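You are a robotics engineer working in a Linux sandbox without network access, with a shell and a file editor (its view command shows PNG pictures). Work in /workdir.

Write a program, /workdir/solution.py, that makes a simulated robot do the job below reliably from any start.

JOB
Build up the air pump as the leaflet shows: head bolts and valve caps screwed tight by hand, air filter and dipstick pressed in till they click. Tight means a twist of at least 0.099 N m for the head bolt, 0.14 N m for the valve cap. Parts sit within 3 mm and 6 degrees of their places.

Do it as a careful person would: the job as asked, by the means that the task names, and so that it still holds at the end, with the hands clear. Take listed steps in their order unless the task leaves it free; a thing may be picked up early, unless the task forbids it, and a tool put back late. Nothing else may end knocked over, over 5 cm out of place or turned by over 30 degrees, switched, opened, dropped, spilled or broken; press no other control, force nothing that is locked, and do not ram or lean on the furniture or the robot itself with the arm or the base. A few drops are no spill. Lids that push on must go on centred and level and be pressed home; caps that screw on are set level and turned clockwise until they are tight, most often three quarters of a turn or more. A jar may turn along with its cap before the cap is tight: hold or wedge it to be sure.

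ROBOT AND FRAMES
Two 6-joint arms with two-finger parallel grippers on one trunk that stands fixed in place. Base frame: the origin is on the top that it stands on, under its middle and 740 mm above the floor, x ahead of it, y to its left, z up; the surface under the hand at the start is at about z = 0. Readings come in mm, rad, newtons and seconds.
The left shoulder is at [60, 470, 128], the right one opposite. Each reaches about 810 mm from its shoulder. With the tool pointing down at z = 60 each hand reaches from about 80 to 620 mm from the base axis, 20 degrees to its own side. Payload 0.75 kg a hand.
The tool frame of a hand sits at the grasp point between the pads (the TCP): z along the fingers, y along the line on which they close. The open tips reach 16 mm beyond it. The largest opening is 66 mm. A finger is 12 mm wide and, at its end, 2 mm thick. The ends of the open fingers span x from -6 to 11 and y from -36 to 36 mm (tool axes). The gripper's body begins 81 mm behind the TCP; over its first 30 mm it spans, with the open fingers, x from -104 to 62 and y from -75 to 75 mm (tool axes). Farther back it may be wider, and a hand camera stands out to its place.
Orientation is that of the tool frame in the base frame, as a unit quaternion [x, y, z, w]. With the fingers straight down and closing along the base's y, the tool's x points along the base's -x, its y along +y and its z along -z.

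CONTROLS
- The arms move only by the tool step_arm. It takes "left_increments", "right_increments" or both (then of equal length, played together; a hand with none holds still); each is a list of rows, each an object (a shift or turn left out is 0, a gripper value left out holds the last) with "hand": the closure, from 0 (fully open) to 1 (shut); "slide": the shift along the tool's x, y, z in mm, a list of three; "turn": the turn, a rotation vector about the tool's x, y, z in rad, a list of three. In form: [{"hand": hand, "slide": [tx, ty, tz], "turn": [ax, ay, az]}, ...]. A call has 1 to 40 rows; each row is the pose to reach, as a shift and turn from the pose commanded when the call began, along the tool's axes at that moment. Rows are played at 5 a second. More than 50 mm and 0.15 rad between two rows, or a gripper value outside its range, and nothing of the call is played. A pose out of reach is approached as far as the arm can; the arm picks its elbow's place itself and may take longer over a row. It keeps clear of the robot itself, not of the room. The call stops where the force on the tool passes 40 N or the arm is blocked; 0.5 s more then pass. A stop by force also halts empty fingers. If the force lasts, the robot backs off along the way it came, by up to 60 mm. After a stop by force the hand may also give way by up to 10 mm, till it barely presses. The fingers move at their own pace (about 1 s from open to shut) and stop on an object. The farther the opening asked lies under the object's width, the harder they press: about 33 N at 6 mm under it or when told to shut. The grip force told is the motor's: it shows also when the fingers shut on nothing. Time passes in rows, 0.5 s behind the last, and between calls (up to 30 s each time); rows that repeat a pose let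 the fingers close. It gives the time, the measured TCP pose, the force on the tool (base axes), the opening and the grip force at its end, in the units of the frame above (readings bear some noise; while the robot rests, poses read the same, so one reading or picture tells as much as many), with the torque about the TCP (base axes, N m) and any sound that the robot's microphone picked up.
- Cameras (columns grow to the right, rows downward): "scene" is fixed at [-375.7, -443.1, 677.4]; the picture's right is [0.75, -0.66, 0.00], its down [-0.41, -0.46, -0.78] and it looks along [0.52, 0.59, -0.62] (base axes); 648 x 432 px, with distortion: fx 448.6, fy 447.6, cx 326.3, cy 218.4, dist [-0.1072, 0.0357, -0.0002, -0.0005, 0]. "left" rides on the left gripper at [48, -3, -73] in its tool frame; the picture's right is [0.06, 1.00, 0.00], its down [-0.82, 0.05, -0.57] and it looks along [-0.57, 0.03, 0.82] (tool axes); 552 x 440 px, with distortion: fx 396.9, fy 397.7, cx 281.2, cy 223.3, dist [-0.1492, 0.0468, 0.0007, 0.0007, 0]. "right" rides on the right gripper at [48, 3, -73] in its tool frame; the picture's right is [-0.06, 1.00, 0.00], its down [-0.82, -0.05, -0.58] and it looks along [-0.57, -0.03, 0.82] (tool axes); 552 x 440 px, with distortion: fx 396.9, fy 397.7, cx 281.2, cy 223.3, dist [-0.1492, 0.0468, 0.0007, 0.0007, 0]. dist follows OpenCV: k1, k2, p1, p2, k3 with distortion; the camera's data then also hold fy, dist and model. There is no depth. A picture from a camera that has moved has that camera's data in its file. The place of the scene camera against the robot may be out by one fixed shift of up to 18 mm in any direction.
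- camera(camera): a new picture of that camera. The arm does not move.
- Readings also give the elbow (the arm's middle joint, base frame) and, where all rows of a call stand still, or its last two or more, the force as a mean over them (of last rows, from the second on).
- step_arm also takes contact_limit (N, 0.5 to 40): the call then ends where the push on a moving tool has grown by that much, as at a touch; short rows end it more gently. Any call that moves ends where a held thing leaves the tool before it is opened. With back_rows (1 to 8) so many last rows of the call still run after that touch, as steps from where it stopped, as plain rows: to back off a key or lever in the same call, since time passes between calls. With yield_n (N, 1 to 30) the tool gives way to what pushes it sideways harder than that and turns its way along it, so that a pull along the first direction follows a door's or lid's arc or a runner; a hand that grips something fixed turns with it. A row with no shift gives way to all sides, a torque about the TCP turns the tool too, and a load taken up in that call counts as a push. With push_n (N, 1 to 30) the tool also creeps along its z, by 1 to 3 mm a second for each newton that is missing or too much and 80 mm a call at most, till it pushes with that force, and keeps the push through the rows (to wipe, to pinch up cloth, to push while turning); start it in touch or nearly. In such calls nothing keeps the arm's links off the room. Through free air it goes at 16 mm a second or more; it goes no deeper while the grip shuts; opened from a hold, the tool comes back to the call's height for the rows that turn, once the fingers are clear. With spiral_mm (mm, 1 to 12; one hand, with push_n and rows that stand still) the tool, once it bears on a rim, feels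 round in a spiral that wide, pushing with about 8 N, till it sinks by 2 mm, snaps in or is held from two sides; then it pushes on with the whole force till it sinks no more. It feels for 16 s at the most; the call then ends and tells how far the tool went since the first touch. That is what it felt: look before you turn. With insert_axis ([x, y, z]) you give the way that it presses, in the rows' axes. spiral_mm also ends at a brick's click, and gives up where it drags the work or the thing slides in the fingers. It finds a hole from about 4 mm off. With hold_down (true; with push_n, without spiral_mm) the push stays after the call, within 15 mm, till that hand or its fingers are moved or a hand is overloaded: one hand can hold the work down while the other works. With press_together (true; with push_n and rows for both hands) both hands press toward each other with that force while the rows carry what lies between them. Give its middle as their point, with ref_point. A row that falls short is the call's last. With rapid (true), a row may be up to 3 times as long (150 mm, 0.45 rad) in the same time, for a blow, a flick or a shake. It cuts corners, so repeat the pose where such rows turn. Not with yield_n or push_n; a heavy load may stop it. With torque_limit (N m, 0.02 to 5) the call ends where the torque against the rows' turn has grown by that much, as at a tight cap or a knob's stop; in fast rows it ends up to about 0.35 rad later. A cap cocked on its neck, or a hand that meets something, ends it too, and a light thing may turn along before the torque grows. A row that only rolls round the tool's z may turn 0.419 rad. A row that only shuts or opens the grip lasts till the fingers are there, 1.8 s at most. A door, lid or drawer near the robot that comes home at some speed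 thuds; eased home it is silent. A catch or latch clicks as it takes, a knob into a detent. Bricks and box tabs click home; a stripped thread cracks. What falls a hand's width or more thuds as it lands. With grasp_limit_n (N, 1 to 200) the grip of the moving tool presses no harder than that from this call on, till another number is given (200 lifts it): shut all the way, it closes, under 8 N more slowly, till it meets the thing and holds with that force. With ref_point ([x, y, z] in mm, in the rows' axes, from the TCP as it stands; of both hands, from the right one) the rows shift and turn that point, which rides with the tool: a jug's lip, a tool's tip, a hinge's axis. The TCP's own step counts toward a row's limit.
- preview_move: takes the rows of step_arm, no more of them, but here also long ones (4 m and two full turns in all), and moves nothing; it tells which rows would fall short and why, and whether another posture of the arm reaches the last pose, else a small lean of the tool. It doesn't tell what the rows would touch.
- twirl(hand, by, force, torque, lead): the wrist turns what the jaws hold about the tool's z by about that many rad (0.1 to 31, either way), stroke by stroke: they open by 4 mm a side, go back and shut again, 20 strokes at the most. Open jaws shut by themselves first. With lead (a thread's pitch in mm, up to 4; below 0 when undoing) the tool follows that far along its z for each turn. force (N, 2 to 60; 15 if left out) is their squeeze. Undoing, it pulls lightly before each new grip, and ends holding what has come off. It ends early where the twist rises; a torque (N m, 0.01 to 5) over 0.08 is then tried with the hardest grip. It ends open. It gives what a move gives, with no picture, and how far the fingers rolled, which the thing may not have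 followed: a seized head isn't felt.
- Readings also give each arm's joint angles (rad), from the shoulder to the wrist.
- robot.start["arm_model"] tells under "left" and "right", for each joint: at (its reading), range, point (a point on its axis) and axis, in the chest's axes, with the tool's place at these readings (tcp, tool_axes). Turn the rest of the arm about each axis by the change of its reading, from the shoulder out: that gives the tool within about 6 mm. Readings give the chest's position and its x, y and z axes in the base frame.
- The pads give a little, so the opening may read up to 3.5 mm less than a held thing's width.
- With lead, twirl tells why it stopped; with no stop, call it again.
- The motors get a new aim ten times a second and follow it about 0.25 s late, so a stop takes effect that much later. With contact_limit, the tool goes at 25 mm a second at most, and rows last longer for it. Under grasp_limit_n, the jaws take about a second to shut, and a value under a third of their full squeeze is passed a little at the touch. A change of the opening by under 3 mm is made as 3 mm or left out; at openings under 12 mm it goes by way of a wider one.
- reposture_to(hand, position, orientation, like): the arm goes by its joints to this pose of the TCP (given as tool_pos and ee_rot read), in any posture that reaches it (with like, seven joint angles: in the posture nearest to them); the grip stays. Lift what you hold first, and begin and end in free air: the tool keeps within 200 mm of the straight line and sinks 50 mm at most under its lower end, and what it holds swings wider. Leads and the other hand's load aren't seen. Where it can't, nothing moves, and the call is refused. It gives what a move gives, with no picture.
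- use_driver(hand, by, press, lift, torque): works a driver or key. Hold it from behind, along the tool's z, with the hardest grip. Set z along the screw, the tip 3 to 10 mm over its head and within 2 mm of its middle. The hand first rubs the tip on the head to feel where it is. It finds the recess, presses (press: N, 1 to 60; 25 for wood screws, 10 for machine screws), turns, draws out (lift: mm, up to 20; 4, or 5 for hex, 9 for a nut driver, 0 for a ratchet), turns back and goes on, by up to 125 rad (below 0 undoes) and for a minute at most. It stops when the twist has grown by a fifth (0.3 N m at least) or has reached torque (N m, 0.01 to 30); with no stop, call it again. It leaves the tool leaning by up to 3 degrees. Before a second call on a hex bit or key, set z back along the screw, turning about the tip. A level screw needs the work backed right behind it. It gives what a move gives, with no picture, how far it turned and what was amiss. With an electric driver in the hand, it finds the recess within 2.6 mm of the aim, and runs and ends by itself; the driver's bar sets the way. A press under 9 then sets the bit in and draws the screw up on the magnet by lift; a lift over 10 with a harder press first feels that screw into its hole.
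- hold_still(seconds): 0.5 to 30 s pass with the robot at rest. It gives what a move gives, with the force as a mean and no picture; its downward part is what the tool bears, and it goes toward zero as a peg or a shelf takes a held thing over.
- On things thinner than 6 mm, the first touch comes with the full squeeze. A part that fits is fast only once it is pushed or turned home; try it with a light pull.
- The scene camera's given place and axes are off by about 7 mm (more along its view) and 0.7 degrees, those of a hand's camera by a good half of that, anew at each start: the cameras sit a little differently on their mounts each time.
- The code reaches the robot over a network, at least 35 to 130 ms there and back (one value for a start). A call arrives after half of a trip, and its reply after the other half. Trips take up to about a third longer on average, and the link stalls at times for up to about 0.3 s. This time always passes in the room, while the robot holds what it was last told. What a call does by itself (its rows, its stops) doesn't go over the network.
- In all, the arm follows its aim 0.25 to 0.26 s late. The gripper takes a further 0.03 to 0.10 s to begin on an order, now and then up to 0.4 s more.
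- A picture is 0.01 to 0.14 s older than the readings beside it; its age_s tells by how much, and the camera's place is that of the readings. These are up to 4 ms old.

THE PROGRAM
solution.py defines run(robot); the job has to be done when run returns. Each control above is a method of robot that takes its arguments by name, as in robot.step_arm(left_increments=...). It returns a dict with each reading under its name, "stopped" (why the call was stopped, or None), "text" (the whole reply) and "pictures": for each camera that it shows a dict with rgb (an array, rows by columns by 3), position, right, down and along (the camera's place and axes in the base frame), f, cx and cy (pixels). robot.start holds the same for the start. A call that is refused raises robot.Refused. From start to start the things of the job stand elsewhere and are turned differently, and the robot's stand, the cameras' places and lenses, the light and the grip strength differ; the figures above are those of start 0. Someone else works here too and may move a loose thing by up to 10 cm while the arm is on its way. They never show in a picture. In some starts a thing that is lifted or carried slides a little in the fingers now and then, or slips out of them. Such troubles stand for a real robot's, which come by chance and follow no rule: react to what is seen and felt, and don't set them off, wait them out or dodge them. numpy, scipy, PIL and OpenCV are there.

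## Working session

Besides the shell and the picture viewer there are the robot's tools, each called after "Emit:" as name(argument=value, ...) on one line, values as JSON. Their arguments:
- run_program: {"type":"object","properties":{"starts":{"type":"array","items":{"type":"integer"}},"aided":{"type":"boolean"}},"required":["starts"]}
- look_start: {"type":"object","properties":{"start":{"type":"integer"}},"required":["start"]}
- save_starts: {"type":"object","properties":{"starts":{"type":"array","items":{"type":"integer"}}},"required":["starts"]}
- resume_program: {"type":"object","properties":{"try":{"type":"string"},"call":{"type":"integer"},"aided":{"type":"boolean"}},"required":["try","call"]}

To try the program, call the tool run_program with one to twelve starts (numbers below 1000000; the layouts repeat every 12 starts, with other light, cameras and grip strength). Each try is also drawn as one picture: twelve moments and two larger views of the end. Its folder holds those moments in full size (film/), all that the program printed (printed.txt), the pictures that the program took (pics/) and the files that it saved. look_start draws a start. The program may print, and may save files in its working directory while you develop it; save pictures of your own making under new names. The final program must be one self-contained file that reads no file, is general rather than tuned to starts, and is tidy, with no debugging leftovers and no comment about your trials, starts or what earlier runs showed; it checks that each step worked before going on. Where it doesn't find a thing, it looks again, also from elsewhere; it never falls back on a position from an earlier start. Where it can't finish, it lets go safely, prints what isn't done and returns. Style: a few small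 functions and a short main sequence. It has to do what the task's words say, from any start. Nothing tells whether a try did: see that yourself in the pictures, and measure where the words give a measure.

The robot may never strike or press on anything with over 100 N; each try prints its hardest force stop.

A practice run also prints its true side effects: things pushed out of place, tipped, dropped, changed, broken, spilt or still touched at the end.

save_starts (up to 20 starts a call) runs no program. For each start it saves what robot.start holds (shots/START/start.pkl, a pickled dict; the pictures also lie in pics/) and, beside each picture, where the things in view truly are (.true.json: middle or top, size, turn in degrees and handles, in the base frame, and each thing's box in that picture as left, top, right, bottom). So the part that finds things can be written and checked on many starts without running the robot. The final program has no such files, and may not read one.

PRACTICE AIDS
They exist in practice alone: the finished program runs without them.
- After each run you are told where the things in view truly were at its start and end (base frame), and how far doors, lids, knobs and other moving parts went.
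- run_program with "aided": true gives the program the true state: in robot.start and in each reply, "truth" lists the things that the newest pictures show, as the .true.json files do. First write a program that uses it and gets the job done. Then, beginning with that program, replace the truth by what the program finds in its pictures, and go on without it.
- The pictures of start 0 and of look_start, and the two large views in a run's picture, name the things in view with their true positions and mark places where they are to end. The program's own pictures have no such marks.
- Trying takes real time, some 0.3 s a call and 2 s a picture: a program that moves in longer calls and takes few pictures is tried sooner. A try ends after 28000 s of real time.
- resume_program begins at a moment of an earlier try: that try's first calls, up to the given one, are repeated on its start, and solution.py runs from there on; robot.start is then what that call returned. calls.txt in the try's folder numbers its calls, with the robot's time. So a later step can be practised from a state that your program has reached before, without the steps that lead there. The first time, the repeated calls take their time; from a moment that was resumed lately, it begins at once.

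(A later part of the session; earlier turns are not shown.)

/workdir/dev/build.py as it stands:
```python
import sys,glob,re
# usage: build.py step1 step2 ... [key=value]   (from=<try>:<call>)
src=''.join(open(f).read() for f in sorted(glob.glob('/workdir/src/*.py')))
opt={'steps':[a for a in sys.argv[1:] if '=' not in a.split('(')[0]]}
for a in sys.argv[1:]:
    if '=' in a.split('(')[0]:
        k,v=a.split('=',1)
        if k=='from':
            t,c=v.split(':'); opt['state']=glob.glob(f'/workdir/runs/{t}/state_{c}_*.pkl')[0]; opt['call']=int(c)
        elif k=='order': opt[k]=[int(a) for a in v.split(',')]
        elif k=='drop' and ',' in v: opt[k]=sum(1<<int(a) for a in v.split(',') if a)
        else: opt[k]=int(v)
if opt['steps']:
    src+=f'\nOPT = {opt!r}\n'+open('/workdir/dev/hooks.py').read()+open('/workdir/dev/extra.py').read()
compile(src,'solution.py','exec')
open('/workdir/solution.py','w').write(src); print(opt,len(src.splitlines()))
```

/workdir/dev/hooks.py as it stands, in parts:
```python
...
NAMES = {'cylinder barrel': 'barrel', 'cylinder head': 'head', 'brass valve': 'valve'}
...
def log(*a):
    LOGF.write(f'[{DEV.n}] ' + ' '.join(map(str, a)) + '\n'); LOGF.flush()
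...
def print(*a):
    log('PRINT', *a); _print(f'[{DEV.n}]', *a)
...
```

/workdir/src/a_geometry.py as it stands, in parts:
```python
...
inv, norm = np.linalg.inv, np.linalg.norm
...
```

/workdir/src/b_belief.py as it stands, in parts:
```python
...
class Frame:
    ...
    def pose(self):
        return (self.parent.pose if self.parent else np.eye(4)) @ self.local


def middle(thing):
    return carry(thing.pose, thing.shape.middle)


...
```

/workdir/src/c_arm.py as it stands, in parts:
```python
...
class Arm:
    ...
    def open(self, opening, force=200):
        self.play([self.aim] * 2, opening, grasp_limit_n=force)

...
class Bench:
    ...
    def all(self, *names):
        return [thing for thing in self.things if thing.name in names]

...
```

```bash
cd /workdir; cat > dev/p.sh <<'EOF'
#!/bin/bash
# p.sh run lo hi : compact log
awk -F'[][]' -v lo=$2 -v hi=$3 '$2>=lo && $2<=hi' /workdir/runs/$1/log.txt | grep -v "track loose \(valve\|air\|dip\|head bolt\)" | sed 's/\.00//g; s/  */ /g; s/\[ /[/g' | cut -c1-${W:-170}
EOF
chmod +x dev/p.sh; grep "=== step" runs/046_start37/log.txt; dev/p.sh 046_start37 285 400
```

```text
[69] === step 0 fit_piston () clock 96 real 137 cpu 19
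[193] === step 1 start_pin () clock 272 real 750 cpu 100
[275] === step 2 push_pin () clock 366 real 861 cpu 111
[295] === step 3 fit_barrel () clock 390 real 884 cpu 113
[285] r 3 tcp [-0.10 -44.18 90.70] z [-0.13 40.47] yaw 90 lag [-1.09 0.20 0.82] F [0 -3 1] M -0.06 w 0.0 0.1
[286] r 3 tcp [-0.31 -40.55 90.45] z [0.13 40.35] yaw 90 lag [-0.89 0.60 1.09] F [-1 -4 1] M -0.04 w 0.0 0.1
[287] r 3 tcp [-0.92 -36.84 90.06] z [0.10 40.38] yaw 90 lag [-0.26 0.90 1.49] F [0 -4 0] M -0.05 w 0.0 0.0
[288] r 3 tcp [-1.72 -33.14 90.37] z [-0.20 40.36] yaw 90 lag [0.94 0.48 1.25] F [-1 -3 1] M 0.02 w 0.0 0.1
[289] r 3 tcp [-0.62 -30.65 90.46] z [-0.17 40.49] yaw 90 lag [0.72 -0.02 1.15] F [-1 -4 1] M -0.06 w 0.0 0.0
[290] r 3 tcp [-0.52 -28.25 89.05] z [-0.17 40.59] yaw 90 lag [0.84 -0.42 2.55] F [-1 -3 1] M 0.03 w 0.0 0.0
[291] r 10 tcp [-0.23 -57.81 92.68] z [0.25 40.90] yaw 90 lag [0.67 -0.92 -1.16] F [1 6 -2] M 0.01 w 0.0 0.1
[294] r 3 tcp [1.60 -48.03 112.78] z [0.03 36.65] yaw 90 lag [-1.17 -0.15 1.69] F [-1 -4 -1] M -0.02 w 65.9 0.0
[295] track loose crankcase 0.74 moved [0.29 0.16 -0.05] at [158.10 50.08 -0] r[0.03 -0.04 0.03]
[295] track on piston 0.72 moved [-0.15 0.01 0.06] at [0.24 0.10 65.20] r[-0.19 -0.38 179.48]
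[295] TRUTH []
[295] === step 3 fit_barrel () clock 390 real 884 cpu 113
[297] r 22 tcp [70.05 -444.32 256.01] z [0.35 1.38] yaw 31 lag [0.59 1.12 1.72] F [-3 -0 -2] M -0.01 w 65.9 0.0
[298] r 2 tcp [72.03 -451.81 257.57] z [-0.39 1.04] yaw 30 lag [-0.20 1.75 2.66] F [-1 -0 -2] M 0.04 w 65.9 0.2
[301] l 20 tcp [-139.35 256.72 128.90] z [3.37 9.90] yaw -104 lag [-2.81 -3.11 0.35] F [2 2 -0] M -0 w 65.9 0.0
[302] track loose barrel 0.86 moved [-0.03 -0.19 -0.18] at [14.31 292.69 -0.01] r[0 -0 9.89]
[302] track loose crankcase 0.69 moved [-0.16 -0.17 0.10] at [158.13 50.13 0.03] r[0.04 -0.04 0.02]
[302] track loose barrel 0.86 moved [0.01 0 -0.03] at [14.32 292.74 -0.01] r[0.01 -0 9.92]
[305] l 3 tcp [-145.25 240.36 109.52] z [3.75 13.91] yaw -105 lag [0.51 1.20 0.62] F [1 2 -1] M 0 w 65.9 0.1
[306] track loose barrel 0.89 moved [-0.10 -0.11 -0.03] at [14.28 292.70 -0.01] r[0.01 -0 9.93]
[306] track loose barrel 0.89 moved [0 -0 -0.01] at [14.28 292.70 -0.02] r[0.01 -0 9.93]
[310] CHOICE left ['15.0/24/0', '15.0/24/0', '13.8/-13/0', '15.0/-13/0']
[311] clarity [0.01, 0.81]
[312] l 10 tcp [-145.41 240.86 101.52] z [-0.47 0.11] yaw -80 lag [2.33 -1.54 -0.62] F [-1 -3 1] M -0.01 w 65.9 0.1
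[313] track loose barrel 0.86 moved [-0.14 0.02 -0.08] at [14.26 292.69 -0.02] r[0.01 -0 9.89]
[315] l 3 tcp [-142.16 237.46 71.63] z [-0.03 -0.24] yaw -80 lag [-0.87 1.82 -0.73] F [0 0 2] M 0.06 w 65.9 0.0
[316] track loose barrel 0.81 moved [0.16 0.08 -0.34] at [14.28 292.69 -0.03] r[0.01 -0 9.88]
[317] l 2 tcp [-142.20 237.72 71.54] z [0.11 -0.08] yaw -80 lag [-0.97 1.52 -0.33] F [0 0 2] M 0.03 w 65.9 0.1
[318] l 3 tcp [-142.87 238.70 62.30] z [-0.01 -0.26] yaw -80 lag [0.32 -0.32 -0.80] F [-0 -0 2] M 0.03 w 65.9 0.0
[319] l 3 tcp [-142.84 238.61 54.86] z [0.17 -0.08] yaw -80 lag [0.32 -0.13 0.01] F [1 -1 1] M -0 w 65.9 0.2
[320] l 3 tcp [-143.42 239.16 51.05] z [0.03 -0.25] yaw -80 lag [0.92 -0.49 0.19] F [0 -0 3] M -0 w 65.9 0.0
[321] l 3 tcp [-143.43 240.23 48.84] z [0.03 -0.09] yaw -80 lag [0.97 -1.59 0.30] F [0 -1 2] M -0.09 w 65.9 0.0
[322] l 3 tcp [-143.60 239.21 47.14] z [0.05 -0.25] yaw -80 lag [1.22 -1.02 0] F [0 -0 2] M -0.02 w 65.9 0.0
[323] l 2 tcp [-143.80 239.20 46.13] z [0.12 -0.17] yaw -80 lag [1.57 -1.02 -0.51] F [-0 -0 3] M -0 w 65.9 0.1
[324] l 1 tcp [-143.41 239.89 45.42] z [0.11 -0.01] yaw -80 lag [1.44 -1.72 -0.32] F [-1 -1 2] M 0.06 w 65.9 0.1
[325] track loose barrel 0.73 moved [0.10 -0.10 0.11] at [14.29 292.67 -0.03] r[0.02 -0.01 9.87]
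[326] l 2 tcp [-143.68 239.97 45.14] z [-0.31 -0.02] yaw -80 lag [1.03 -0.23 0.22] F [-0 2 8] M 0.02 w 57.8 32.2
[327] l 3 barrel [-143.13 243.89 6.61] z [-0.17 -0.25] yaw -80 lag [-1 -1 3.20] F [-1 -0 -5] M 0.01 w 57.8 33.1
[328] l 3 barrel [-143.28 243.84 15.83] z [-0.13 -0.42] yaw -81 lag [-1.32 -1.21 3.29] F [0 -0 -5] M 0.04 w 57.8 32.7
[329] l 3 barrel [-143.51 242.91 22.62] z [-0.12 -0.28] yaw -80 lag [-1.46 -0.70 2.10] F [0 -1 -6] M -0.04 w 57.8 32.8
[330] l 3 barrel [-144.33 242.82 26.32] z [0.04 -0.11] yaw -80 lag [-0.98 -0.70 2.40] F [2 -0 -5] M -0.05 w 57.8 33.2
[331] l 3 barrel [-144.59 241.49 29.83] z [-0.11 -0.13] yaw -80 lag [-0.58 0.70 2.61] F [0 -0 -4] M 0 w 57.8 32.6
[333] l 15 barrel [-4.04 0.90 145.65] z [0.63 -0.52] yaw -90 lag [3.58 -0.44 1.44] F [-1 6 -4] M 0.01 w 57.8 33.3
[334] track held barrel 0.70 moved [-0.23 0.35 -5.35] at [2.96 -0.03 50.44] r[-127.32 -127.14 -0.08]
[335] l 3 barrel [-1.54 0.22 133.91] z [0.92 -0.17] yaw -90 lag [-0.10 0.28 -0.57] F [-0 -0 1] M -0.02 w 57.8 32.9
[336] l 3 barrel [0.53 -0.72 131.06] z [0.51 0.08] yaw -90 lag [-1.32 1.04 -2.13] F [1 -1 -0] M 0.02 w 57.8 32.9
[337] l 3 barrel [1.32 0.55 125.64] z [0.27 -0.16] yaw -90 lag [-2.24 0.22 0.05] F [1 -2 1] M 0.01 w 57.8 33.0
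[338] l 3 barrel [0.31 0.72 122.04] z [0.26 -0.16] yaw -90 lag [-1.95 -0.07 0.81] F [0 -4 -0] M -0.02 w 57.8 33.5
[339] track held barrel 0.73 moved [0.04 -0.05 -0.13] at [2.91 0.01 50.57] r[-127.37 -127.15 -0.03]
[340] l 3 barrel [-0.42 0.19 114.38] z [-0 0.08] yaw -90 lag [1.25 0.02 -0.48] F [-0 0 1] M 0.01 w 57.8 32.8
[341] l 3 barrel [-0.23 0.25 110.08] z [-0.01 0.08] yaw -90 lag [1.16 -0.11 -1.13] F [-0 -1 0] M -0 w 57.8 32.6
[342] l 3 barrel [-0.53 0.12 106.98] z [-0.01 0.08] yaw -90 lag [1.47 -0.04 -1.27] F [0 -0 0] M -0 w 57.8 32.9
[343] l 3 barrel [0.05 -1.05 102.49] z [-0.09 -0] yaw -90 lag [1.15 1.14 0.23] F [-1 -1 -0] M -0.02 w 57.8 32.8
[344] l 1 barrel [-0.19 0.15 100.58] z [-0.18 -0.25] yaw -90 lag [1.48 0.64 1.44] F [1 -5 0] M -0.01 w 57.8 33.3
[345] track held barrel 0.72 moved [0 -0.04 0.01] at [2.87 0.01 50.57] r[127.38 127.17 0.09]
[346] l 1 barrel [-0.22 0.20 100.45] z [-0.11 -0.15] yaw -90 lag [0.50 -0.04 1.14] F [0 -4 -3] M -0.01 w 57.8 32.8
[347] l 1 barrel [-1.16 -0.20 101.57] z [0.06 -0.15] yaw -90 lag [1.53 0.34 1.13] F [-1 0 -5] M 0.01 w 57.8 33.6
[348] l 1 barrel [-1.03 -0.32 101.86] z [0.14 0.09] yaw -90 lag [2.13 0.49 1.14] F [1 -7 -2] M -0.01 w 57.8 32.9
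[349] l 1 barrel [-0.44 -0.02 101.86] z [0.14 0.09] yaw -90 lag [2.18 0.38 1.23] F [0 -2 -3] M -0.01 w 57.8 32.9
[350] l 3 barrel [0.46 0.16 100.45] z [0.14 0.09] yaw -90 lag [-0.82 -0.23 -0.60] F [0 1 -1] M -0.04 w 57.8 32.8
[351] l 3 barrel [0.83 0.83 100.24] z [0.05 0.01] yaw -90 lag [-1.29 -0.87 -2.40] F [0 0 -1] M -0.02 w 57.8 33.1
[352] l 3 barrel [0.96 0.05 99.55] z [0.13 0.10] yaw -90 lag [-1.84 -0.50 -3.70] F [0 -0 -0] M -0 w 57.8 32.7
[353] l 3 barrel [-0.44 0.33 97.35] z [0.13 0.09] yaw -90 lag [-0.90 -0.83 -3.51] F [0 -0 2] M -0 w 57.8 33.1
[354] l 3 barrel [-1.34 -0.08 96.36] z [0.13 0.09] yaw -90 lag [0.08 -0.50 -4.51] F [-1 -0 1] M -0.01 w 57.8 33.1
[355] l 3 barrel [-2.01 -0.45 95.87] z [0.22 0.17] yaw -90 lag [1.29 -0.23 -6.01] F [-1 0 8] M -0.03 w 57.8 33.2
[356] l 3 barrel [-2.01 -1.38 95.55] z [-0.11 0.33] yaw -90 lag [2.58 0.65 -7.71] F [-2 1 10] M 0.01 w 57.8 32.8
[357] l 1 barrel [-1.19 0.04 97.25] z [-0.03 0.09] yaw -90 lag [-0.90 -1.20 -1.70] F [1 -5 -3] M -0 w 57.8 32.5
[358] track held barrel 0.72 moved [-0.01 0.97 0.10] at [3.84 -0 50.46] r[-126.69 -126.49 1.38]
[359] l 3 barrel [-0.82 0.31 100.17] z [-0.01 -0.84] yaw -90 lag [0.80 0.30 2.22] F [0 -1 -5] M 0 w 57.8 32.9
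[360] l 3 barrel [-1.22 1.14 103.47] z [-0.01 -0.84] yaw -90 lag [1.55 -0.22 2.47] F [0 -1 -5] M 0 w 57.8 33.1
[361] l 3 barrel [-0.92 0.94 106.64] z [-0 -0.35] yaw -90 lag [1.85 -0.64 2.29] F [1 -1 -4] M 0.01 w 57.8 32.5
[362] l 3 barrel [0.21 0.19 108.42] z [-0.24 -0.26] yaw -90 lag [1.36 -0.21 3.06] F [-0 -1 -5] M 0.01 w 57.8 32.5
[363] l 1 barrel [-0.73 -0.49 109.93] z [-0.08 0.06] yaw -90 lag [2.25 0.28 2.34] F [0 -3 -3] M -0 w 57.8 33.0
[365] l 3 barrel [-0.27 1.67 146.63] z [0.01 0.17] yaw -90 lag [0.31 -1.71 0.30] F [-0 -1 -4] M 0.01 w 57.8 32.9
[366] track held barrel 0.69 moved [0 0.18 0.01] at [4.02 -0 50.45] r[-126.57 -126.39 1.60]
[367] l 3 barrel [1.02 -0.69 141.41] z [0.02 0.36] yaw -90 lag [-0.54 1.30 -4.23] F [-1 -0 0] M -0 w 57.8 32.9
[368] l 3 barrel [1.05 -0.34 133.02] z [0.18 0.20] yaw -90 lag [-1.19 1.17 -3.20] F [-0 -1 0] M -0 w 57.8 33.0
[369] l 3 barrel [0.85 -1.11 130.22] z [0.18 0.36] yaw -90 lag [-1.51 1.79 -4.41] F [0 0 1] M -0.02 w 57.8 32.5
[370] l 3 barrel [0.46 -0.93 126.53] z [-0.07 -0.21] yaw -90 lag [-1.31 2.52 -3.72] F [-0 1 -0] M 0.04 w 57.8 33.4
[371] l 3 barrel [0.14 -0.29 120.62] z [-0.07 -0.21] yaw -90 lag [-1.09 2.33 -0.81] F [1 -6 -2] M -0.01 w 57.8 32.9
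[372] track held barrel 0.71 moved [-0 0.02 0.01] at [4.03 -0.01 50.44] r[-126.57 -126.39 1.60]
[373] l 3 barrel [0.23 -0.23 113.85] z [-0.05 -0.04] yaw -90 lag [0.31 -0.06 -0.87] F [1 -2 -1] M -0.03 w 57.8 32.7
[374] l 3 barrel [0.23 -0.06 110.64] z [-0.05 -0.04] yaw -90 lag [0.32 -0.23 -2.41] F [1 -1 -0] M -0 w 57.8 33.1
[375] l 3 barrel [0.32 0.01 107.84] z [-0.05 -0.04] yaw -90 lag [0.24 -0.31 -3.07] F [0 -1 0] M -0.01 w 57.8 33.1
[376] l 3 barrel [-0.01 0.21 104.53] z [-0.13 0.03] yaw -90 lag [0.63 -0.60 -2.77] F [1 -1 0] M -0.02 w 57.8 32.4
[377] l 3 barrel [-0.32 0.29 102.23] z [-0.14 0.03] yaw -90 lag [0.97 -0.71 -3.20] F [1 -1 0] M -0.02 w 57.8 32.9
[378] track held barrel 0.71 moved [-0.01 -0.04 0.01] at [3.99 -0.02 50.43] r[-126.57 -126.41 1.53]
[379] l 1 barrel [-1.42 0.14 101.18] z [-0.02 -0.04] yaw -90 lag [1.67 -0.01 0.88] F [-1 2 -2] M -0.03 w 57.8 32.8
[380] l 1 barrel [-1.70 0.41 100.78] z [0.06 -0.12] yaw -90 lag [2.89 -0.26 1.85] F [-0 3 -2] M 0.01 w 57.8 32.8
[381] l 1 barrel [-0.88 -0.63 102.38] z [0.06 0.04] yaw -90 lag [3.25 0.46 1.11] F [-1 4 -3] M -0.02 w 57.8 32.7
[382] l 1 barrel [-0.68 -0.73 102.58] z [0.06 0.04] yaw -90 lag [3.64 1 0.64] F [0 -1 -0] M 0.01 w 57.8 32.7
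[383] l 1 barrel [0.97 0.34 101.18] z [0.22 0.05] yaw -90 lag [2.30 0.40 1.63] F [1 -3 -1] M -0.01 w 57.8 32.9
[384] l 1 barrel [1.21 0.35 101.27] z [0.06 0.05] yaw -90 lag [1.40 0.16 2.10] F [1 -2 -2] M 0.01 w 57.8 33.0
[385] l 3 barrel [1.43 -0.95 101.25] z [-0.18 0.29] yaw -90 lag [-0.59 1.04 -2] F [1 -2 0] M -0.03 w 57.8 32.6
[386] l 3 barrel [1.15 0.13 98.56] z [-0.10 0.05] yaw -90 lag [-1.02 0.48 -1.31] F [0 -1 -1] M -0.02 w 57.8 32.8
[387] l 3 barrel [0.55 0.32 97.06] z [-0.11 0.04] yaw -90 lag [-0.92 0.27 -1.81] F [-0 0 -0] M -0 w 57.8 32.6
[388] l 3 barrel [-1.01 0.28 95.67] z [-0.03 -0.04] yaw -90 lag [0.45 0.33 -2.41] F [-1 -1 7] M -0.02 w 57.8 32.6
[389] l 3 barrel [-1.11 -0.16 95.57] z [-0.03 0.12] yaw -90 lag [1.03 0.64 -4.31] F [0 0 11] M -0.07 w 57.8 32.4
[390] l 3 barrel [-1.21 -1.48 95.47] z [-0.11 0.37] yaw -90 lag [1.76 1.70 -6.21] F [-0 1 12] M -0.02 w 57.8 33.3
[391] l 3 barrel [-1.26 -2.07 95.27] z [0.06 0.69] yaw -90 lag [2.29 2.62 -8.01] F [-2 -2 12] M -0.04 w 57.8 33.1
[392] l 1 barrel [-1.01 -2.26 96.06] z [-0.11 0.69] yaw -90 lag [-0.10 0.20 -0.80] F [-0 1 -4] M -0.02 w 57.8 32.2
[393] track held barrel 0.68 moved [-0.03 1.39 0.09] at [5.38 -0.06 50.29] r[-125.55 -125.33 3.65]
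[394] l 3 barrel [-1.46 -0.27 98.15] z [0.06 -1.27] yaw -90 lag [1.45 0.16 3.35] F [0 -3 -4] M 0.01 w 57.8 33.0
[395] l 3 barrel [-1.56 -0.36 102.42] z [0.06 -0.78] yaw -90 lag [2.27 0.34 3.42] F [1 -1 -5] M -0.03 w 57.8 32.7
[396] l 3 barrel [-0.32 -0.74 106.70] z [0.15 -0.21] yaw -90 lag [1.74 0.60 2.14] F [2 -3 -3] M -0.01 w 57.8 32.4
[397] l 3 barrel [-0.52 -0.22 108.10] z [0.15 -0.21] yaw -90 lag [1.95 0.49 3.24] F [0 -2 -4] M -0 w 57.8 32.8
[398] l 1 barrel [0.12 -0.04 109.88] z [-0.01 -0.04] yaw -90 lag [1.57 0.27 2.54] F [1 -4 -3] M -0 w 57.8 32.4
[400] l 3 barrel [-0.10 1.78 147.08] z [-0.16 0.14] yaw -90 lag [0.25 -1.81 -0.20] F [0 -1 -4] M 0.04 w 57.8 32.5
```

```bash
cd /workdir; for r in 046_start36 046_start38 046_start40 046_start41 046_start43 046_start44 046_start46 046_start47 042_start25 042_start27 042_start28 042_start34 042_start35; do echo "## $r"; awk '/=== step 3 /{f=1} /=== step 4 /{f=0} f' runs/$r/log.txt | grep " [lr] [0-9]* barrel \[" | sed 's/ z \[[^]]*\]//; s/yaw [-0-9]*//' | awk -F'[][]' '{split($4,a," "); split($6,l," "); split($8,f," "); if (a[3]<101 && a[3]>84 && a[1]*a[1]+a[2]*a[2]<100) printf "(%.1f %.1f) %.1f/%.0f/%.0f  ", a[1],a[2],a[3], l[3], f[3]}' | cut -c1-420; echo; done
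```

```text
## 046_start36
(-0.1 -0.8) 100.9/-1/-0  (-0.1 0.4) 97.2/0/-0  (0.0 0.1) 96.3/-1/-0  (-0.2 0.1) 93.9/-0/-1  (0.4 -0.3) 92.9/-1/0  (0.1 0.0) 90.3/-1/0  (-0.0 -0.2) 89.1/-2/0  (0.2 -0.7) 86.9/-1/-0  

## 046_start38
(-0.1 -0.9) 100.7/-0/-0  (-0.0 -0.4) 98.1/0/-0  (-0.2 -0.2) 97.3/-1/3  (-0.2 0.2) 96.4/-2/3  (-0.1 0.1) 95.3/-3/6  (0.1 -0.2) 90.5/-0/1  (0.1 0.0) 88.8/-1/-0  (-0.0 -0.3) 86.6/-0/-0  (0.1 0.1) 84.9/-1/-1  

## 046_start40
(0.7 0.4) 100.3/2/-2  (0.2 -0.0) 101.0/3/-1  (-0.2 -0.2) 99.7/-2/0  (0.1 -0.6) 98.6/-3/1  (-0.2 -0.1) 96.1/-2/0  (-1.0 -0.0) 93.9/-2/-0  (-0.8 -0.6) 92.2/-2/1  (-0.6 -0.6) 90.4/-2/-0  (-1.0 0.1) 88.0/-2/0  (-0.2 0.1) 86.2/-2/0  (0.0 -0.1) 84.3/-2/0  

## 046_start41
(0.1 0.0) 99.6/0/-0  (0.4 -0.0) 98.3/-0/-1  (0.5 0.1) 95.2/1/-2  (0.5 0.4) 92.7/1/-1  (0.4 -0.4) 91.4/1/0  (0.6 -0.2) 89.2/1/1  (0.8 -0.3) 87.6/0/0  (0.3 -0.1) 86.9/-1/0  (0.6 -0.2) 84.1/-0/0  

## 046_start43
(-0.0 0.5) 100.9/1/-3  (0.2 0.4) 101.0/2/-4  (-0.9 -0.4) 100.3/-0/-0  (-0.8 -0.3) 98.8/-1/1  (0.2 -0.2) 96.5/-0/-0  (0.3 -0.9) 93.0/1/0  (0.1 0.3) 89.8/2/-1  (0.3 -0.4) 89.5/0/-0  (0.1 0.4) 87.2/1/-2  (-0.0 0.3) 86.0/-0/0  (0.3 -0.3) 85.1/-1/0  

## 046_start44
(-0.4 -1.3) 101.0/1/-1  (-1.1 -0.6) 100.2/2/-1  (-1.0 0.6) 100.2/4/-4  (0.3 0.0) 100.1/-0/-1  (0.3 0.3) 98.3/-1/-1  (-0.2 0.2) 97.5/-2/-1  (-0.1 0.5) 96.2/-3/-0  (-0.1 -0.0) 95.7/-4/2  (0.2 -1.0) 92.3/-3/-0  (-0.1 -0.3) 90.7/-3/-0  (0.1 -0.3) 88.8/-3/-1  (0.1 -0.1) 87.8/-4/0  (-0.1 -0.2) 84.6/-3/-0  

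## 046_start46
(-1.2 -0.3) 100.9/1/-4  (-1.2 -0.6) 101.0/2/-2  (-1.1 -1.3) 100.9/2/-1  (1.4 -0.2) 99.3/-1/0  (-0.5 -0.1) 97.1/-1/-1  (-0.5 -0.1) 97.0/-3/2  (-0.8 -0.5) 96.0/-4/3  (-0.9 -0.7) 95.9/-6/8  (-1.0 -0.9) 95.8/-8/10  (-0.6 -1.5) 96.8/-1/-5  (0.1 -0.7) 99.5/2/-5  (1.5 -0.9) 99.9/-3/1  (0.3 -0.2) 97.2/-2/0  (-0.6 -0.9) 96.1/-3/6  (-0.8 -0.9) 96.0/-5/12  (-0.9 -0.9) 95.9/-7/13  (-1.0 -1.2) 95.8/-9/13  (-0.8 -1.2) 96.3/-0/-4  

## 046_start47
(-0.4 -0.2) 100.9/1/-3  (0.4 -0.2) 100.8/2/-2  (0.7 -0.6) 100.3/-1/-0  (1.2 -0.4) 99.9/-2/0  (-0.4 -0.7) 97.0/-2/-1  (-0.8 -0.7) 96.7/-3/3  (-1.5 -1.1) 96.4/-5/6  (-1.2 -2.6) 95.6/-6/9  (-1.2 -2.7) 95.5/-8/8  (-0.5 -5.2) 99.4/-4/-5  (-0.8 -1.4) 99.6/4/-2  (-0.6 0.5) 100.5/1/-3  (-0.5 -0.9) 101.0/2/-1  (-0.5 -0.8) 100.9/3/-2  (0.4 -0.6) 98.9/1/0  (-0.5 0.4) 96.6/1/-1  (-0.5 0.3) 96.5/-1/1  (-0.4 -0.3) 96.4/-3/5  (-0.6

## 042_start25
(-1.1 0.6) 99.5/2/-0  (-0.7 0.6) 100.6/3/-5  (0.7 -0.3) 100.6/-0/-0  (0.9 -0.5) 99.2/-1/-1  (0.3 0.3) 96.9/-1/-2  (0.3 0.2) 96.2/-2/1  (0.2 0.2) 94.7/-2/0  (0.3 -0.0) 93.2/-3/-0  (0.4 -0.1) 91.4/-3/1  (0.1 0.1) 89.3/-3/1  (0.2 -0.0) 87.5/-3/0  (0.3 0.1) 85.7/-3/-0  

## 042_start27
(0.1 -0.2) 99.8/3/-1  (0.3 0.3) 100.8/-1/-1  (-0.1 0.6) 99.7/-2/-1  (0.4 0.4) 97.5/-1/0  (0.4 -0.2) 95.7/-2/0  (0.2 -0.0) 94.0/-2/-0  (0.5 -0.7) 92.8/-3/-0  (0.6 -1.1) 90.3/-2/1  (0.4 -0.2) 87.9/-2/0  (0.5 -0.1) 86.1/-2/0  (0.4 0.1) 84.3/-2/0  (0.1 -0.1) 86.4/4/-5  (0.1 -0.0) 95.5/4/-4  (1.8 0.5) 98.9/1/0  (0.7 0.3) 97.1/0/-0  (0.9 -0.5) 95.7/-0/0  (0.6 -0.5) 93.6/-0/-0  (0.7 -0.1) 90.5/1/0  (0.5 -0.3) 88.6/1/0  (0.3

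## 042_start28
(-0.1 1.0) 100.9/2/-4  (-0.4 -0.4) 100.7/-1/0  (0.1 -0.5) 97.9/-0/-1  (0.1 0.5) 96.4/-1/1  (0.1 0.6) 95.9/-2/6  (0.1 0.0) 92.9/-1/-0  (-0.9 0.1) 88.2/1/-1  (-1.1 -0.2) 86.0/2/-1  (-0.6 0.1) 84.7/1/-0  

## 042_start34
(0.3 -1.1) 98.9/-1/-0  (0.2 -0.5) 97.7/-1/3  (-0.0 0.6) 96.4/-2/3  (0.3 0.1) 93.4/-1/0  (-0.1 -0.1) 91.1/-1/1  (-0.1 -0.0) 87.6/1/-0  (0.1 -0.1) 87.1/-1/0  (-0.1 0.0) 85.5/-1/1  

## 042_start35
(0.4 0.4) 99.1/1/-1  (-0.0 0.8) 96.7/1/1  (1.0 0.1) 94.3/2/-0  (0.4 -0.1) 90.6/3/1  (-0.2 0.3) 88.3/4/-1  (-0.1 0.4) 88.0/2/1  (-0.4 0.1) 85.2/3/0  (-0.2 -0.5) 85.1/1/1  
```

```bash
cd /workdir; ls runs/046_start37/pics | awk -F_ '$1>=290 && $1<=360' | head -30; cat dev/z.py
```

```text
305_right.json
305_right.png
309_right.json
309_right.png
313_right.json
313_right.png
331_right.json
331_right.png
338_left.json
338_left.png
342_left.json
342_left.png
350_left.json
350_left.png
353_left.json
353_left.png
exec(open('/workdir/dev/lib.py').read())
# z.py run name half lo hi [gamma]   (name '-' = whole pictures)
run,name,half,lo,hi=sys.argv[1:6]; L=[l for l in looks(run) if int(lo)<=l['n']<=int(hi)]
if name=='-': sheet([overlay(l) for l in L],'/workdir/v/s.png',min(len(L),4),float(half))
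else: sheet([zoom(l,name,float(half),gamma=float(sys.argv[6]) if len(sys.argv)>6 else 1) for l in L if any(n==name for n,_ in l['things'])],'/workdir/v/s.png',min(len(L),6))
```

```bash
cd /workdir; for r in 046_start37 046_start46 046_start47; do echo "## $r"; grep "on piston \|loose crankcase\|PRINT" runs/$r/log.txt | awk -F'[][]' '$2>=250 && $2<=700' | sed 's/  */ /g' | cut -c1-130 | tail -22; done; python3 dev/z.py 046_start37 - .6 334 378
```

```text
## 046_start37
[271] track loose crankcase 0.75 moved [-0.07 0.31 -0.05] at [157.91 50.03 -0.03] r[ 0.02 -0.04 0.06]
[271] track on piston 0.68 moved [ 0.00 -0.03 0.03] at [ 0.43 0.11 65.19] r[ -0.00 -0.27 179.49]
[275] track loose crankcase 0.72 moved [0.20 0.04 0.15] at [157.96 50.02 -0.01] r[ 0.02 -0.04 0.06]
[275] track on piston pin 0.61 moved [0.05 0.02 0.06] at [ 0.05 -11.48 82.06] r[-89.96 0.01 -0.01]
[278] track loose crankcase 0.64 moved [0.22 0.25 0.21] at [158.05 50.04 0.00] r[ 0.03 -0.03 0.04]
[278] track on piston 0.69 moved [-0.09 -0.10 0.01] at [ 0.36 0.06 65.17] r[ 0.06 -0.59 179.43]
[278] track on piston pin 0.59 moved [ 0.06 0.05 -0.06] at [ 0.08 -11.43 82.01] r[-89.91 -0.01 0.01]
[295] track loose crankcase 0.74 moved [ 0.29 0.16 -0.05] at [158.10 50.08 -0.00] r[ 0.03 -0.04 0.03]
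[295] track on piston 0.72 moved [-0.15 0.01 0.06] at [ 0.24 0.10 65.20] r[ -0.19 -0.38 179.48]
[302] track loose crankcase 0.69 moved [-0.16 -0.17 0.10] at [158.13 50.13 0.03] r[ 0.04 -0.04 0.02]
[467] PRINT fit_barrel: the barrel does not go in
[473] track loose crankcase 0.61 moved [-0.09 -0.32 0.40] at [158.08 49.95 0.05] r[ 0.04 -0.03 0.07]
[493] track loose crankcase 0.81 moved [-0.08 9.16 -0.04] at [157.92 48.80 0.00] r[-0.00 -0.00 0.05]
[499] track loose crankcase 0.64 moved [ 0.01 0.24 -0.18] at [157.94 48.96 -0.00] r[-0.00 -0.00 0.02]
[548] track loose crankcase 0.84 moved [-0.55 1.32 0.11] at [157.66 49.47 0.02] r[0.00 0.00 0.05]
[666] PRINT fit_barrel: the barrel does not go in
[692] track loose crankcase 0.80 moved [0.38 0.35 0.25] at [158.07 49.68 0.02] r[ 0.00 0.00 -0.12]
[698] track loose crankcase 0.71 moved [-0.21 -0.25 0.11] at [158.00 49.59 0.03] r[ 0.00 0.00 -0.12]
## 046_start46
[502] track loose crankcase 0.73 moved [ 0.14 0.20 -0.11] at [155.21 53.87 -0.03] r[-0.02 -0.00 0.34]
[536] track loose crankcase 0.86 moved [-0.75 -0.32 -0.14] at [155.00 53.72 -0.04] r[-0.02 -0.00 0.33]
[542] track loose crankcase 0.85 moved [-0.19 -0.02 -0.07] at [154.92 53.67 -0.04] r[-0.02 -0.01 0.31]
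[548] track loose crankcase 0.89 moved [0.08 0.28 0.03] at [154.94 53.77 -0.04] r[-0.02 -0.01 0.31]
[561] track loose crankcase 0.85 moved [-0.13 -0.24 -0.01] at [154.86 53.64 -0.04] r[-0.02 -0.01 0.33]
[568] track loose crankcase 0.83 moved [ 0.13 0.07 -0.03] at [154.87 53.62 -0.04] r[-0.01 -0.01 0.32]
[568] track on piston 0.70 moved [0.07 0.00 0.01] at [-0.33 0.20 65.29] r[ 0.23 0.38 -179.83]
[575] track loose crankcase 0.86 moved [-0.17 -0.15 -0.10] at [154.82 53.57 -0.05] r[-0.01 -0.02 0.32]
[581] track loose crankcase 0.86 moved [-0.13 -0.05 -0.03] at [154.77 53.53 -0.05] r[-0.01 -0.02 0.32]
[592] track loose crankcase 0.86 moved [0.05 0.32 0.01] at [154.79 53.69 -0.05] r[-0.01 -0.02 0.32]
[600] track loose crankcase 0.86 moved [0.24 0.03 0.01] at [154.81 53.68 -0.05] r[-0.00 -0.02 0.31]
[606] track loose crankcase 0.89 moved [ 0.08 -0.07 -0.00] at [154.82 53.65 -0.05] r[-0.00 -0.02 0.31]
[612] track loose crankcase 0.84 moved [-0.40 -0.00 -0.07] at [154.71 53.65 -0.05] r[ 0.00 -0.03 0.31]
[627] track loose crankcase 0.86 moved [ 0.11 -0.07 0.03] at [154.75 53.60 -0.05] r[ 0.00 -0.03 0.34]
[634] track loose crankcase 0.85 moved [-0.04 0.08 -0.06] at [154.74 53.60 -0.05] r[ 0.01 -0.03 0.33]
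[634] track on piston 0.25 moved [0.00 0.00 0.00] at [-0.32 0.20 65.29] r[ 0.22 0.38 -179.84]
[640] track loose crankcase 0.83 moved [ 0.01 0.05 -0.03] at [154.74 53.60 -0.06] r[ 0.01 -0.03 0.32]
[647] track loose crankcase 0.82 moved [-0.04 -0.21 -0.06] at [154.72 53.54 -0.06] r[ 0.01 -0.04 0.32]
[659] track loose crankcase 0.88 moved [-0.01 -0.04 0.02] at [154.71 53.52 -0.06] r[ 0.01 -0.04 0.32]
[663] PRINT fit_barrel: the barrel does not go in
[690] track loose crankcase 0.80 moved [ -1.10 -11.50 0.01] at [155.04 54.12 0.00] r[-0.00 0.00 0.36]
[696] track loose crankcase 0.72 moved [ 0.08 0.08 -0.02] at [155.05 54.13 0.00] r[-0.00 0.00 0.38]
## 046_start47
[468] track on piston 0.26 moved [0.00 0.00 0.00] at [ 0.14 -0.03 65.56] r[ -0.45 -0.42 179.51]
[487] track loose crankcase 0.76 moved [-1.73 -2.12 0.09] at [158.53 -48.26 0.00] r[-0.00 0.00 0.18]
[493] track loose crankcase 0.64 moved [-0.51 -0.40 0.35] at [158.34 -48.44 0.01] r[-0.00 0.01 0.22]
[526] track loose crankcase 0.83 moved [-0.57 -0.27 -0.05] at [158.12 -48.41 0.00] r[-0.00 0.00 0.19]
[531] track loose crankcase 0.88 moved [ 0.27 -0.22 -0.06] at [158.20 -48.50 -0.00] r[-0.00 0.00 0.18]
[538] track loose crankcase 0.77 moved [0.11 0.10 0.07] at [158.24 -48.47 0.00] r[0.00 0.00 0.19]
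[554] track loose crankcase 0.78 moved [-0.07 0.25 -0.01] at [158.20 -48.38 0.00] r[0.00 0.00 0.16]
[560] track loose crankcase 0.83 moved [-0.33 -0.10 -0.03] at [158.14 -48.41 -0.00] r[ 0.00 -0.00 0.15]
[567] track loose crankcase 0.74 moved [ 0.24 -0.02 -0.01] at [158.19 -48.42 -0.00] r[ 0.00 -0.00 0.13]
[573] track loose crankcase 0.79 moved [ 0.15 -0.04 -0.05] at [158.23 -48.44 -0.01] r[ 0.01 -0.00 0.13]
[587] track loose crankcase 0.79 moved [0.12 0.06 0.06] at [158.27 -48.43 0.00] r[0.01 0.00 0.13]
[594] track loose crankcase 0.81 moved [-0.24 -0.17 -0.02] at [158.24 -48.45 0.00] r[ 0.01 -0.00 0.13]
[602] track loose crankcase 0.72 moved [-0.00 0.03 -0.14] at [158.23 -48.44 -0.01] r[ 0.01 -0.00 0.12]
[607] track loose crankcase 0.75 moved [ 0.18 -0.14 0.08] at [158.28 -48.48 -0.01] r[ 0.01 -0.00 0.13]
[616] track loose crankcase 0.76 moved [-0.14 0.31 0.04] at [158.21 -48.34 0.00] r[ 0.01 -0.00 0.14]
[623] track loose crankcase 0.67 moved [-0.15 -0.18 -0.02] at [158.19 -48.36 -0.00] r[ 0.01 -0.01 0.14]
[631] track loose crankcase 0.76 moved [ 0.17 -0.04 -0.05] at [158.22 -48.37 -0.01] r[ 0.01 -0.01 0.12]
[638] track loose crankcase 0.87 moved [ 0.06 -0.16 0.01] at [158.24 -48.43 -0.01] r[ 0.02 -0.01 0.13]
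[648] track loose crankcase 0.80 moved [ 0.02 -0.15 0.03] at [158.25 -48.50 -0.00] r[ 0.02 -0.00 0.14]
[653] PRINT fit_barrel: the barrel does not go in
[681] track loose crankcase 0.76 moved [-1.66 8.09 0.06] at [158.87 -48.29 0.00] r[0.00 0.01 0.05]
[687] track loose crankcase 0.66 moved [-0.64 -0.21 0.17] at [158.63 -48.38 0.01] r[0.00 0.01 0.08]
```

View /workdir/v/s.png

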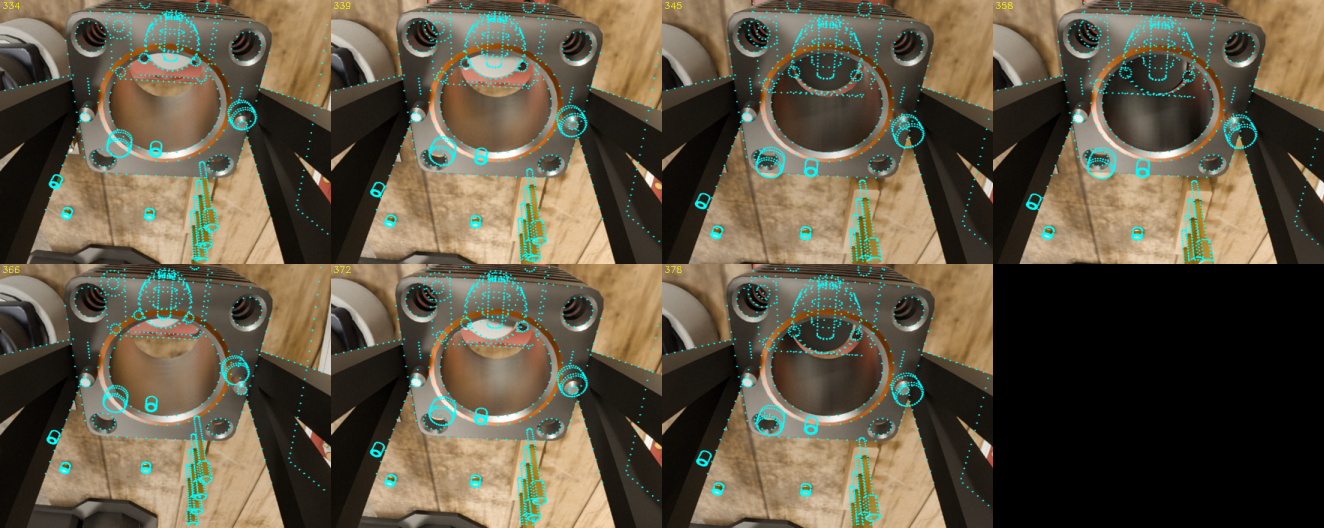

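```bash
cd /workdir; cat >> dev/extra.py <<'EOF'
_check_hold = check_hold
def check_hold(arm, *a):
    _check_hold(arm, *a)
    for o in DEV.newtruth:
        if NAMES.get(o['name'], o['name']) in (arm.held.name, 'piston', 'crankcase', 'head') and norm(np.array(o['centre'][:2]) - arm.bench.pump.pose[:2, 3]) < 80:
            log('  TRUE', o['name'], o['centre'], o['yaw'], o.get('tilt'), 'believed', [middle(t) for t in arm.bench.all(NAMES.get(o['name'], o['name'])) if norm(middle(t)[:2] - o['centre'][:2]) < 15])
EOF
python3 dev/build.py all from=046_start37:295 until=4 clock=560; python3 -c "
import json,glob
f=sorted(glob.glob('/workdir/shots/*/pics/*left.true.json'))[0]; print(open(f).read()[:900])"
```

```text
{'steps': ['all'], 'state': '/workdir/runs/046_start37/state_295_3.pkl', 'call': 295, 'until': 4, 'clock': 560} 1887
{"time_s": 0.0, "things": [{"name": "piston", "centre": [0.0, 104.0, 17.0], "size": [36.0, 36.0, 34.0], "yaw": -96.0, "tilt": 0, "foot_top_z": [0.0, 34.0]}, {"name": "piston pin", "centre": [25.0, -100.0, 21.0], "size": [10.0, 10.0, 30.0], "yaw": 1.0, "tilt": 90, "foot_top_z": [15.0, 26.0]}, {"name": "cylinder barrel", "centre": [24.0, 270.0, 28.0], "size": [58.0, 58.0, 56.0], "yaw": -77.0, "tilt": 0, "foot_top_z": [0.0, 56.0]}, {"name": "cylinder head", "centre": [148.0, 226.0, 14.0], "size": [124.0, 58.0, 28.0], "yaw": -98.0, "tilt": 0, "foot_top_z": [0.0, 28.0]}, {"name": "brass valve", "centre": [27.0, -173.0, 7.0], "size": [15.0, 15.0, 14.0], "yaw": -67.0, "tilt": 0, "foot_top_z": [0.0, 14.0]}, {"name": "valve spring", "centre": [75.0, -56.0, 8.0], "size": [14.0, 14.0, 15.0], "yaw": -68.0, "tilt": 0, "foot_top_z": [0.0, 15.0]}, {"name": "brass valve", "centre": [103.0, -141.0, 7.0],
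```

Emit:
resume_program(try="046_start37", call=295, aided=true)

```text
start 37: the program ran to its end; ended at 484 s after 85 calls; force stops 0; side effects: none; picture: runs/047_start37/film.png
truly, at the start (base frame, mm): piston middle [42.0, 112.0, 17.0], turned -60.0 degrees; piston pin middle [25.0, -100.0, 21.0], turned 1.0 degrees; cylinder barrel middle [12.0, 293.0, 28.0], turned -80.0 degrees; cylinder head middle [134.0, 206.0, 14.0], turned -96.0 degrees; brass valve middle [138.0, -248.0, 7.0], turned -97.0 degrees; valve spring middle [145.0, -107.0, 8.0], turned -125.0 degrees; brass valve middle [-7.0, -262.0, 7.0], turned -84.0 degrees; valve spring middle [-9.0, -183.0, 8.0], turned -92.0 degrees; head bolt middle [210.0, -131.0, 57.0], turned -90.0 degrees; head bolt middle [210.0, -167.0, 57.0], turned -90.0 degrees; head bolt middle [210.0, -203.0, 57.0], turned -90.0 degrees; head bolt middle [210.0, -239.0, 57.0], turned -90.0 degrees; valve cap middle [98.0, -99.0, 11.0], turned -107.0 degrees; valve cap middle [245.0, -46.0, 11.0], turned -88.0 degrees; air filter middle [220.0, 336.0, 50.0], turned -90.0 degrees; dipstick middle [220.0, 274.0, 26.0], turned -90.0 degrees
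truly, at the end (base frame, mm): piston middle [155.0, 50.0, 82.0], turned -90.0 degrees; cylinder barrel middle [155.0, 50.0, 86.0], turned -90.0 degrees; cylinder head middle [134.0, 206.0, 14.0], turned -96.0 degrees; brass valve middle [138.0, -248.0, 7.0], turned -97.0 degrees; valve spring middle [145.0, -107.0, 8.0], turned -125.0 degrees; brass valve middle [-7.0, -262.0, 7.0], turned -84.0 degrees; valve spring middle [-9.0, -183.0, 8.0], turned -92.0 degrees; head bolt middle [210.0, -131.0, 57.0], turned -90.0 degrees; head bolt middle [210.0, -167.0, 57.0], turned -90.0 degrees; head bolt middle [210.0, -203.0, 57.0], turned -90.0 degrees; head bolt middle [210.0, -239.0, 57.0], turned -90.0 degrees; valve cap middle [98.0, -99.0, 11.0], turned -107.0 degrees; valve cap middle [245.0, -46.0, 11.0], turned -88.0 degrees; dipstick middle [220.0, 274.0, 26.0], turned -90.0 degrees; crankcase middle [147.0, 50.0, 46.0], turned -90.0 degrees; leaflet middle [448.0, 3.0, 133.0], turned -76.0 degrees
```

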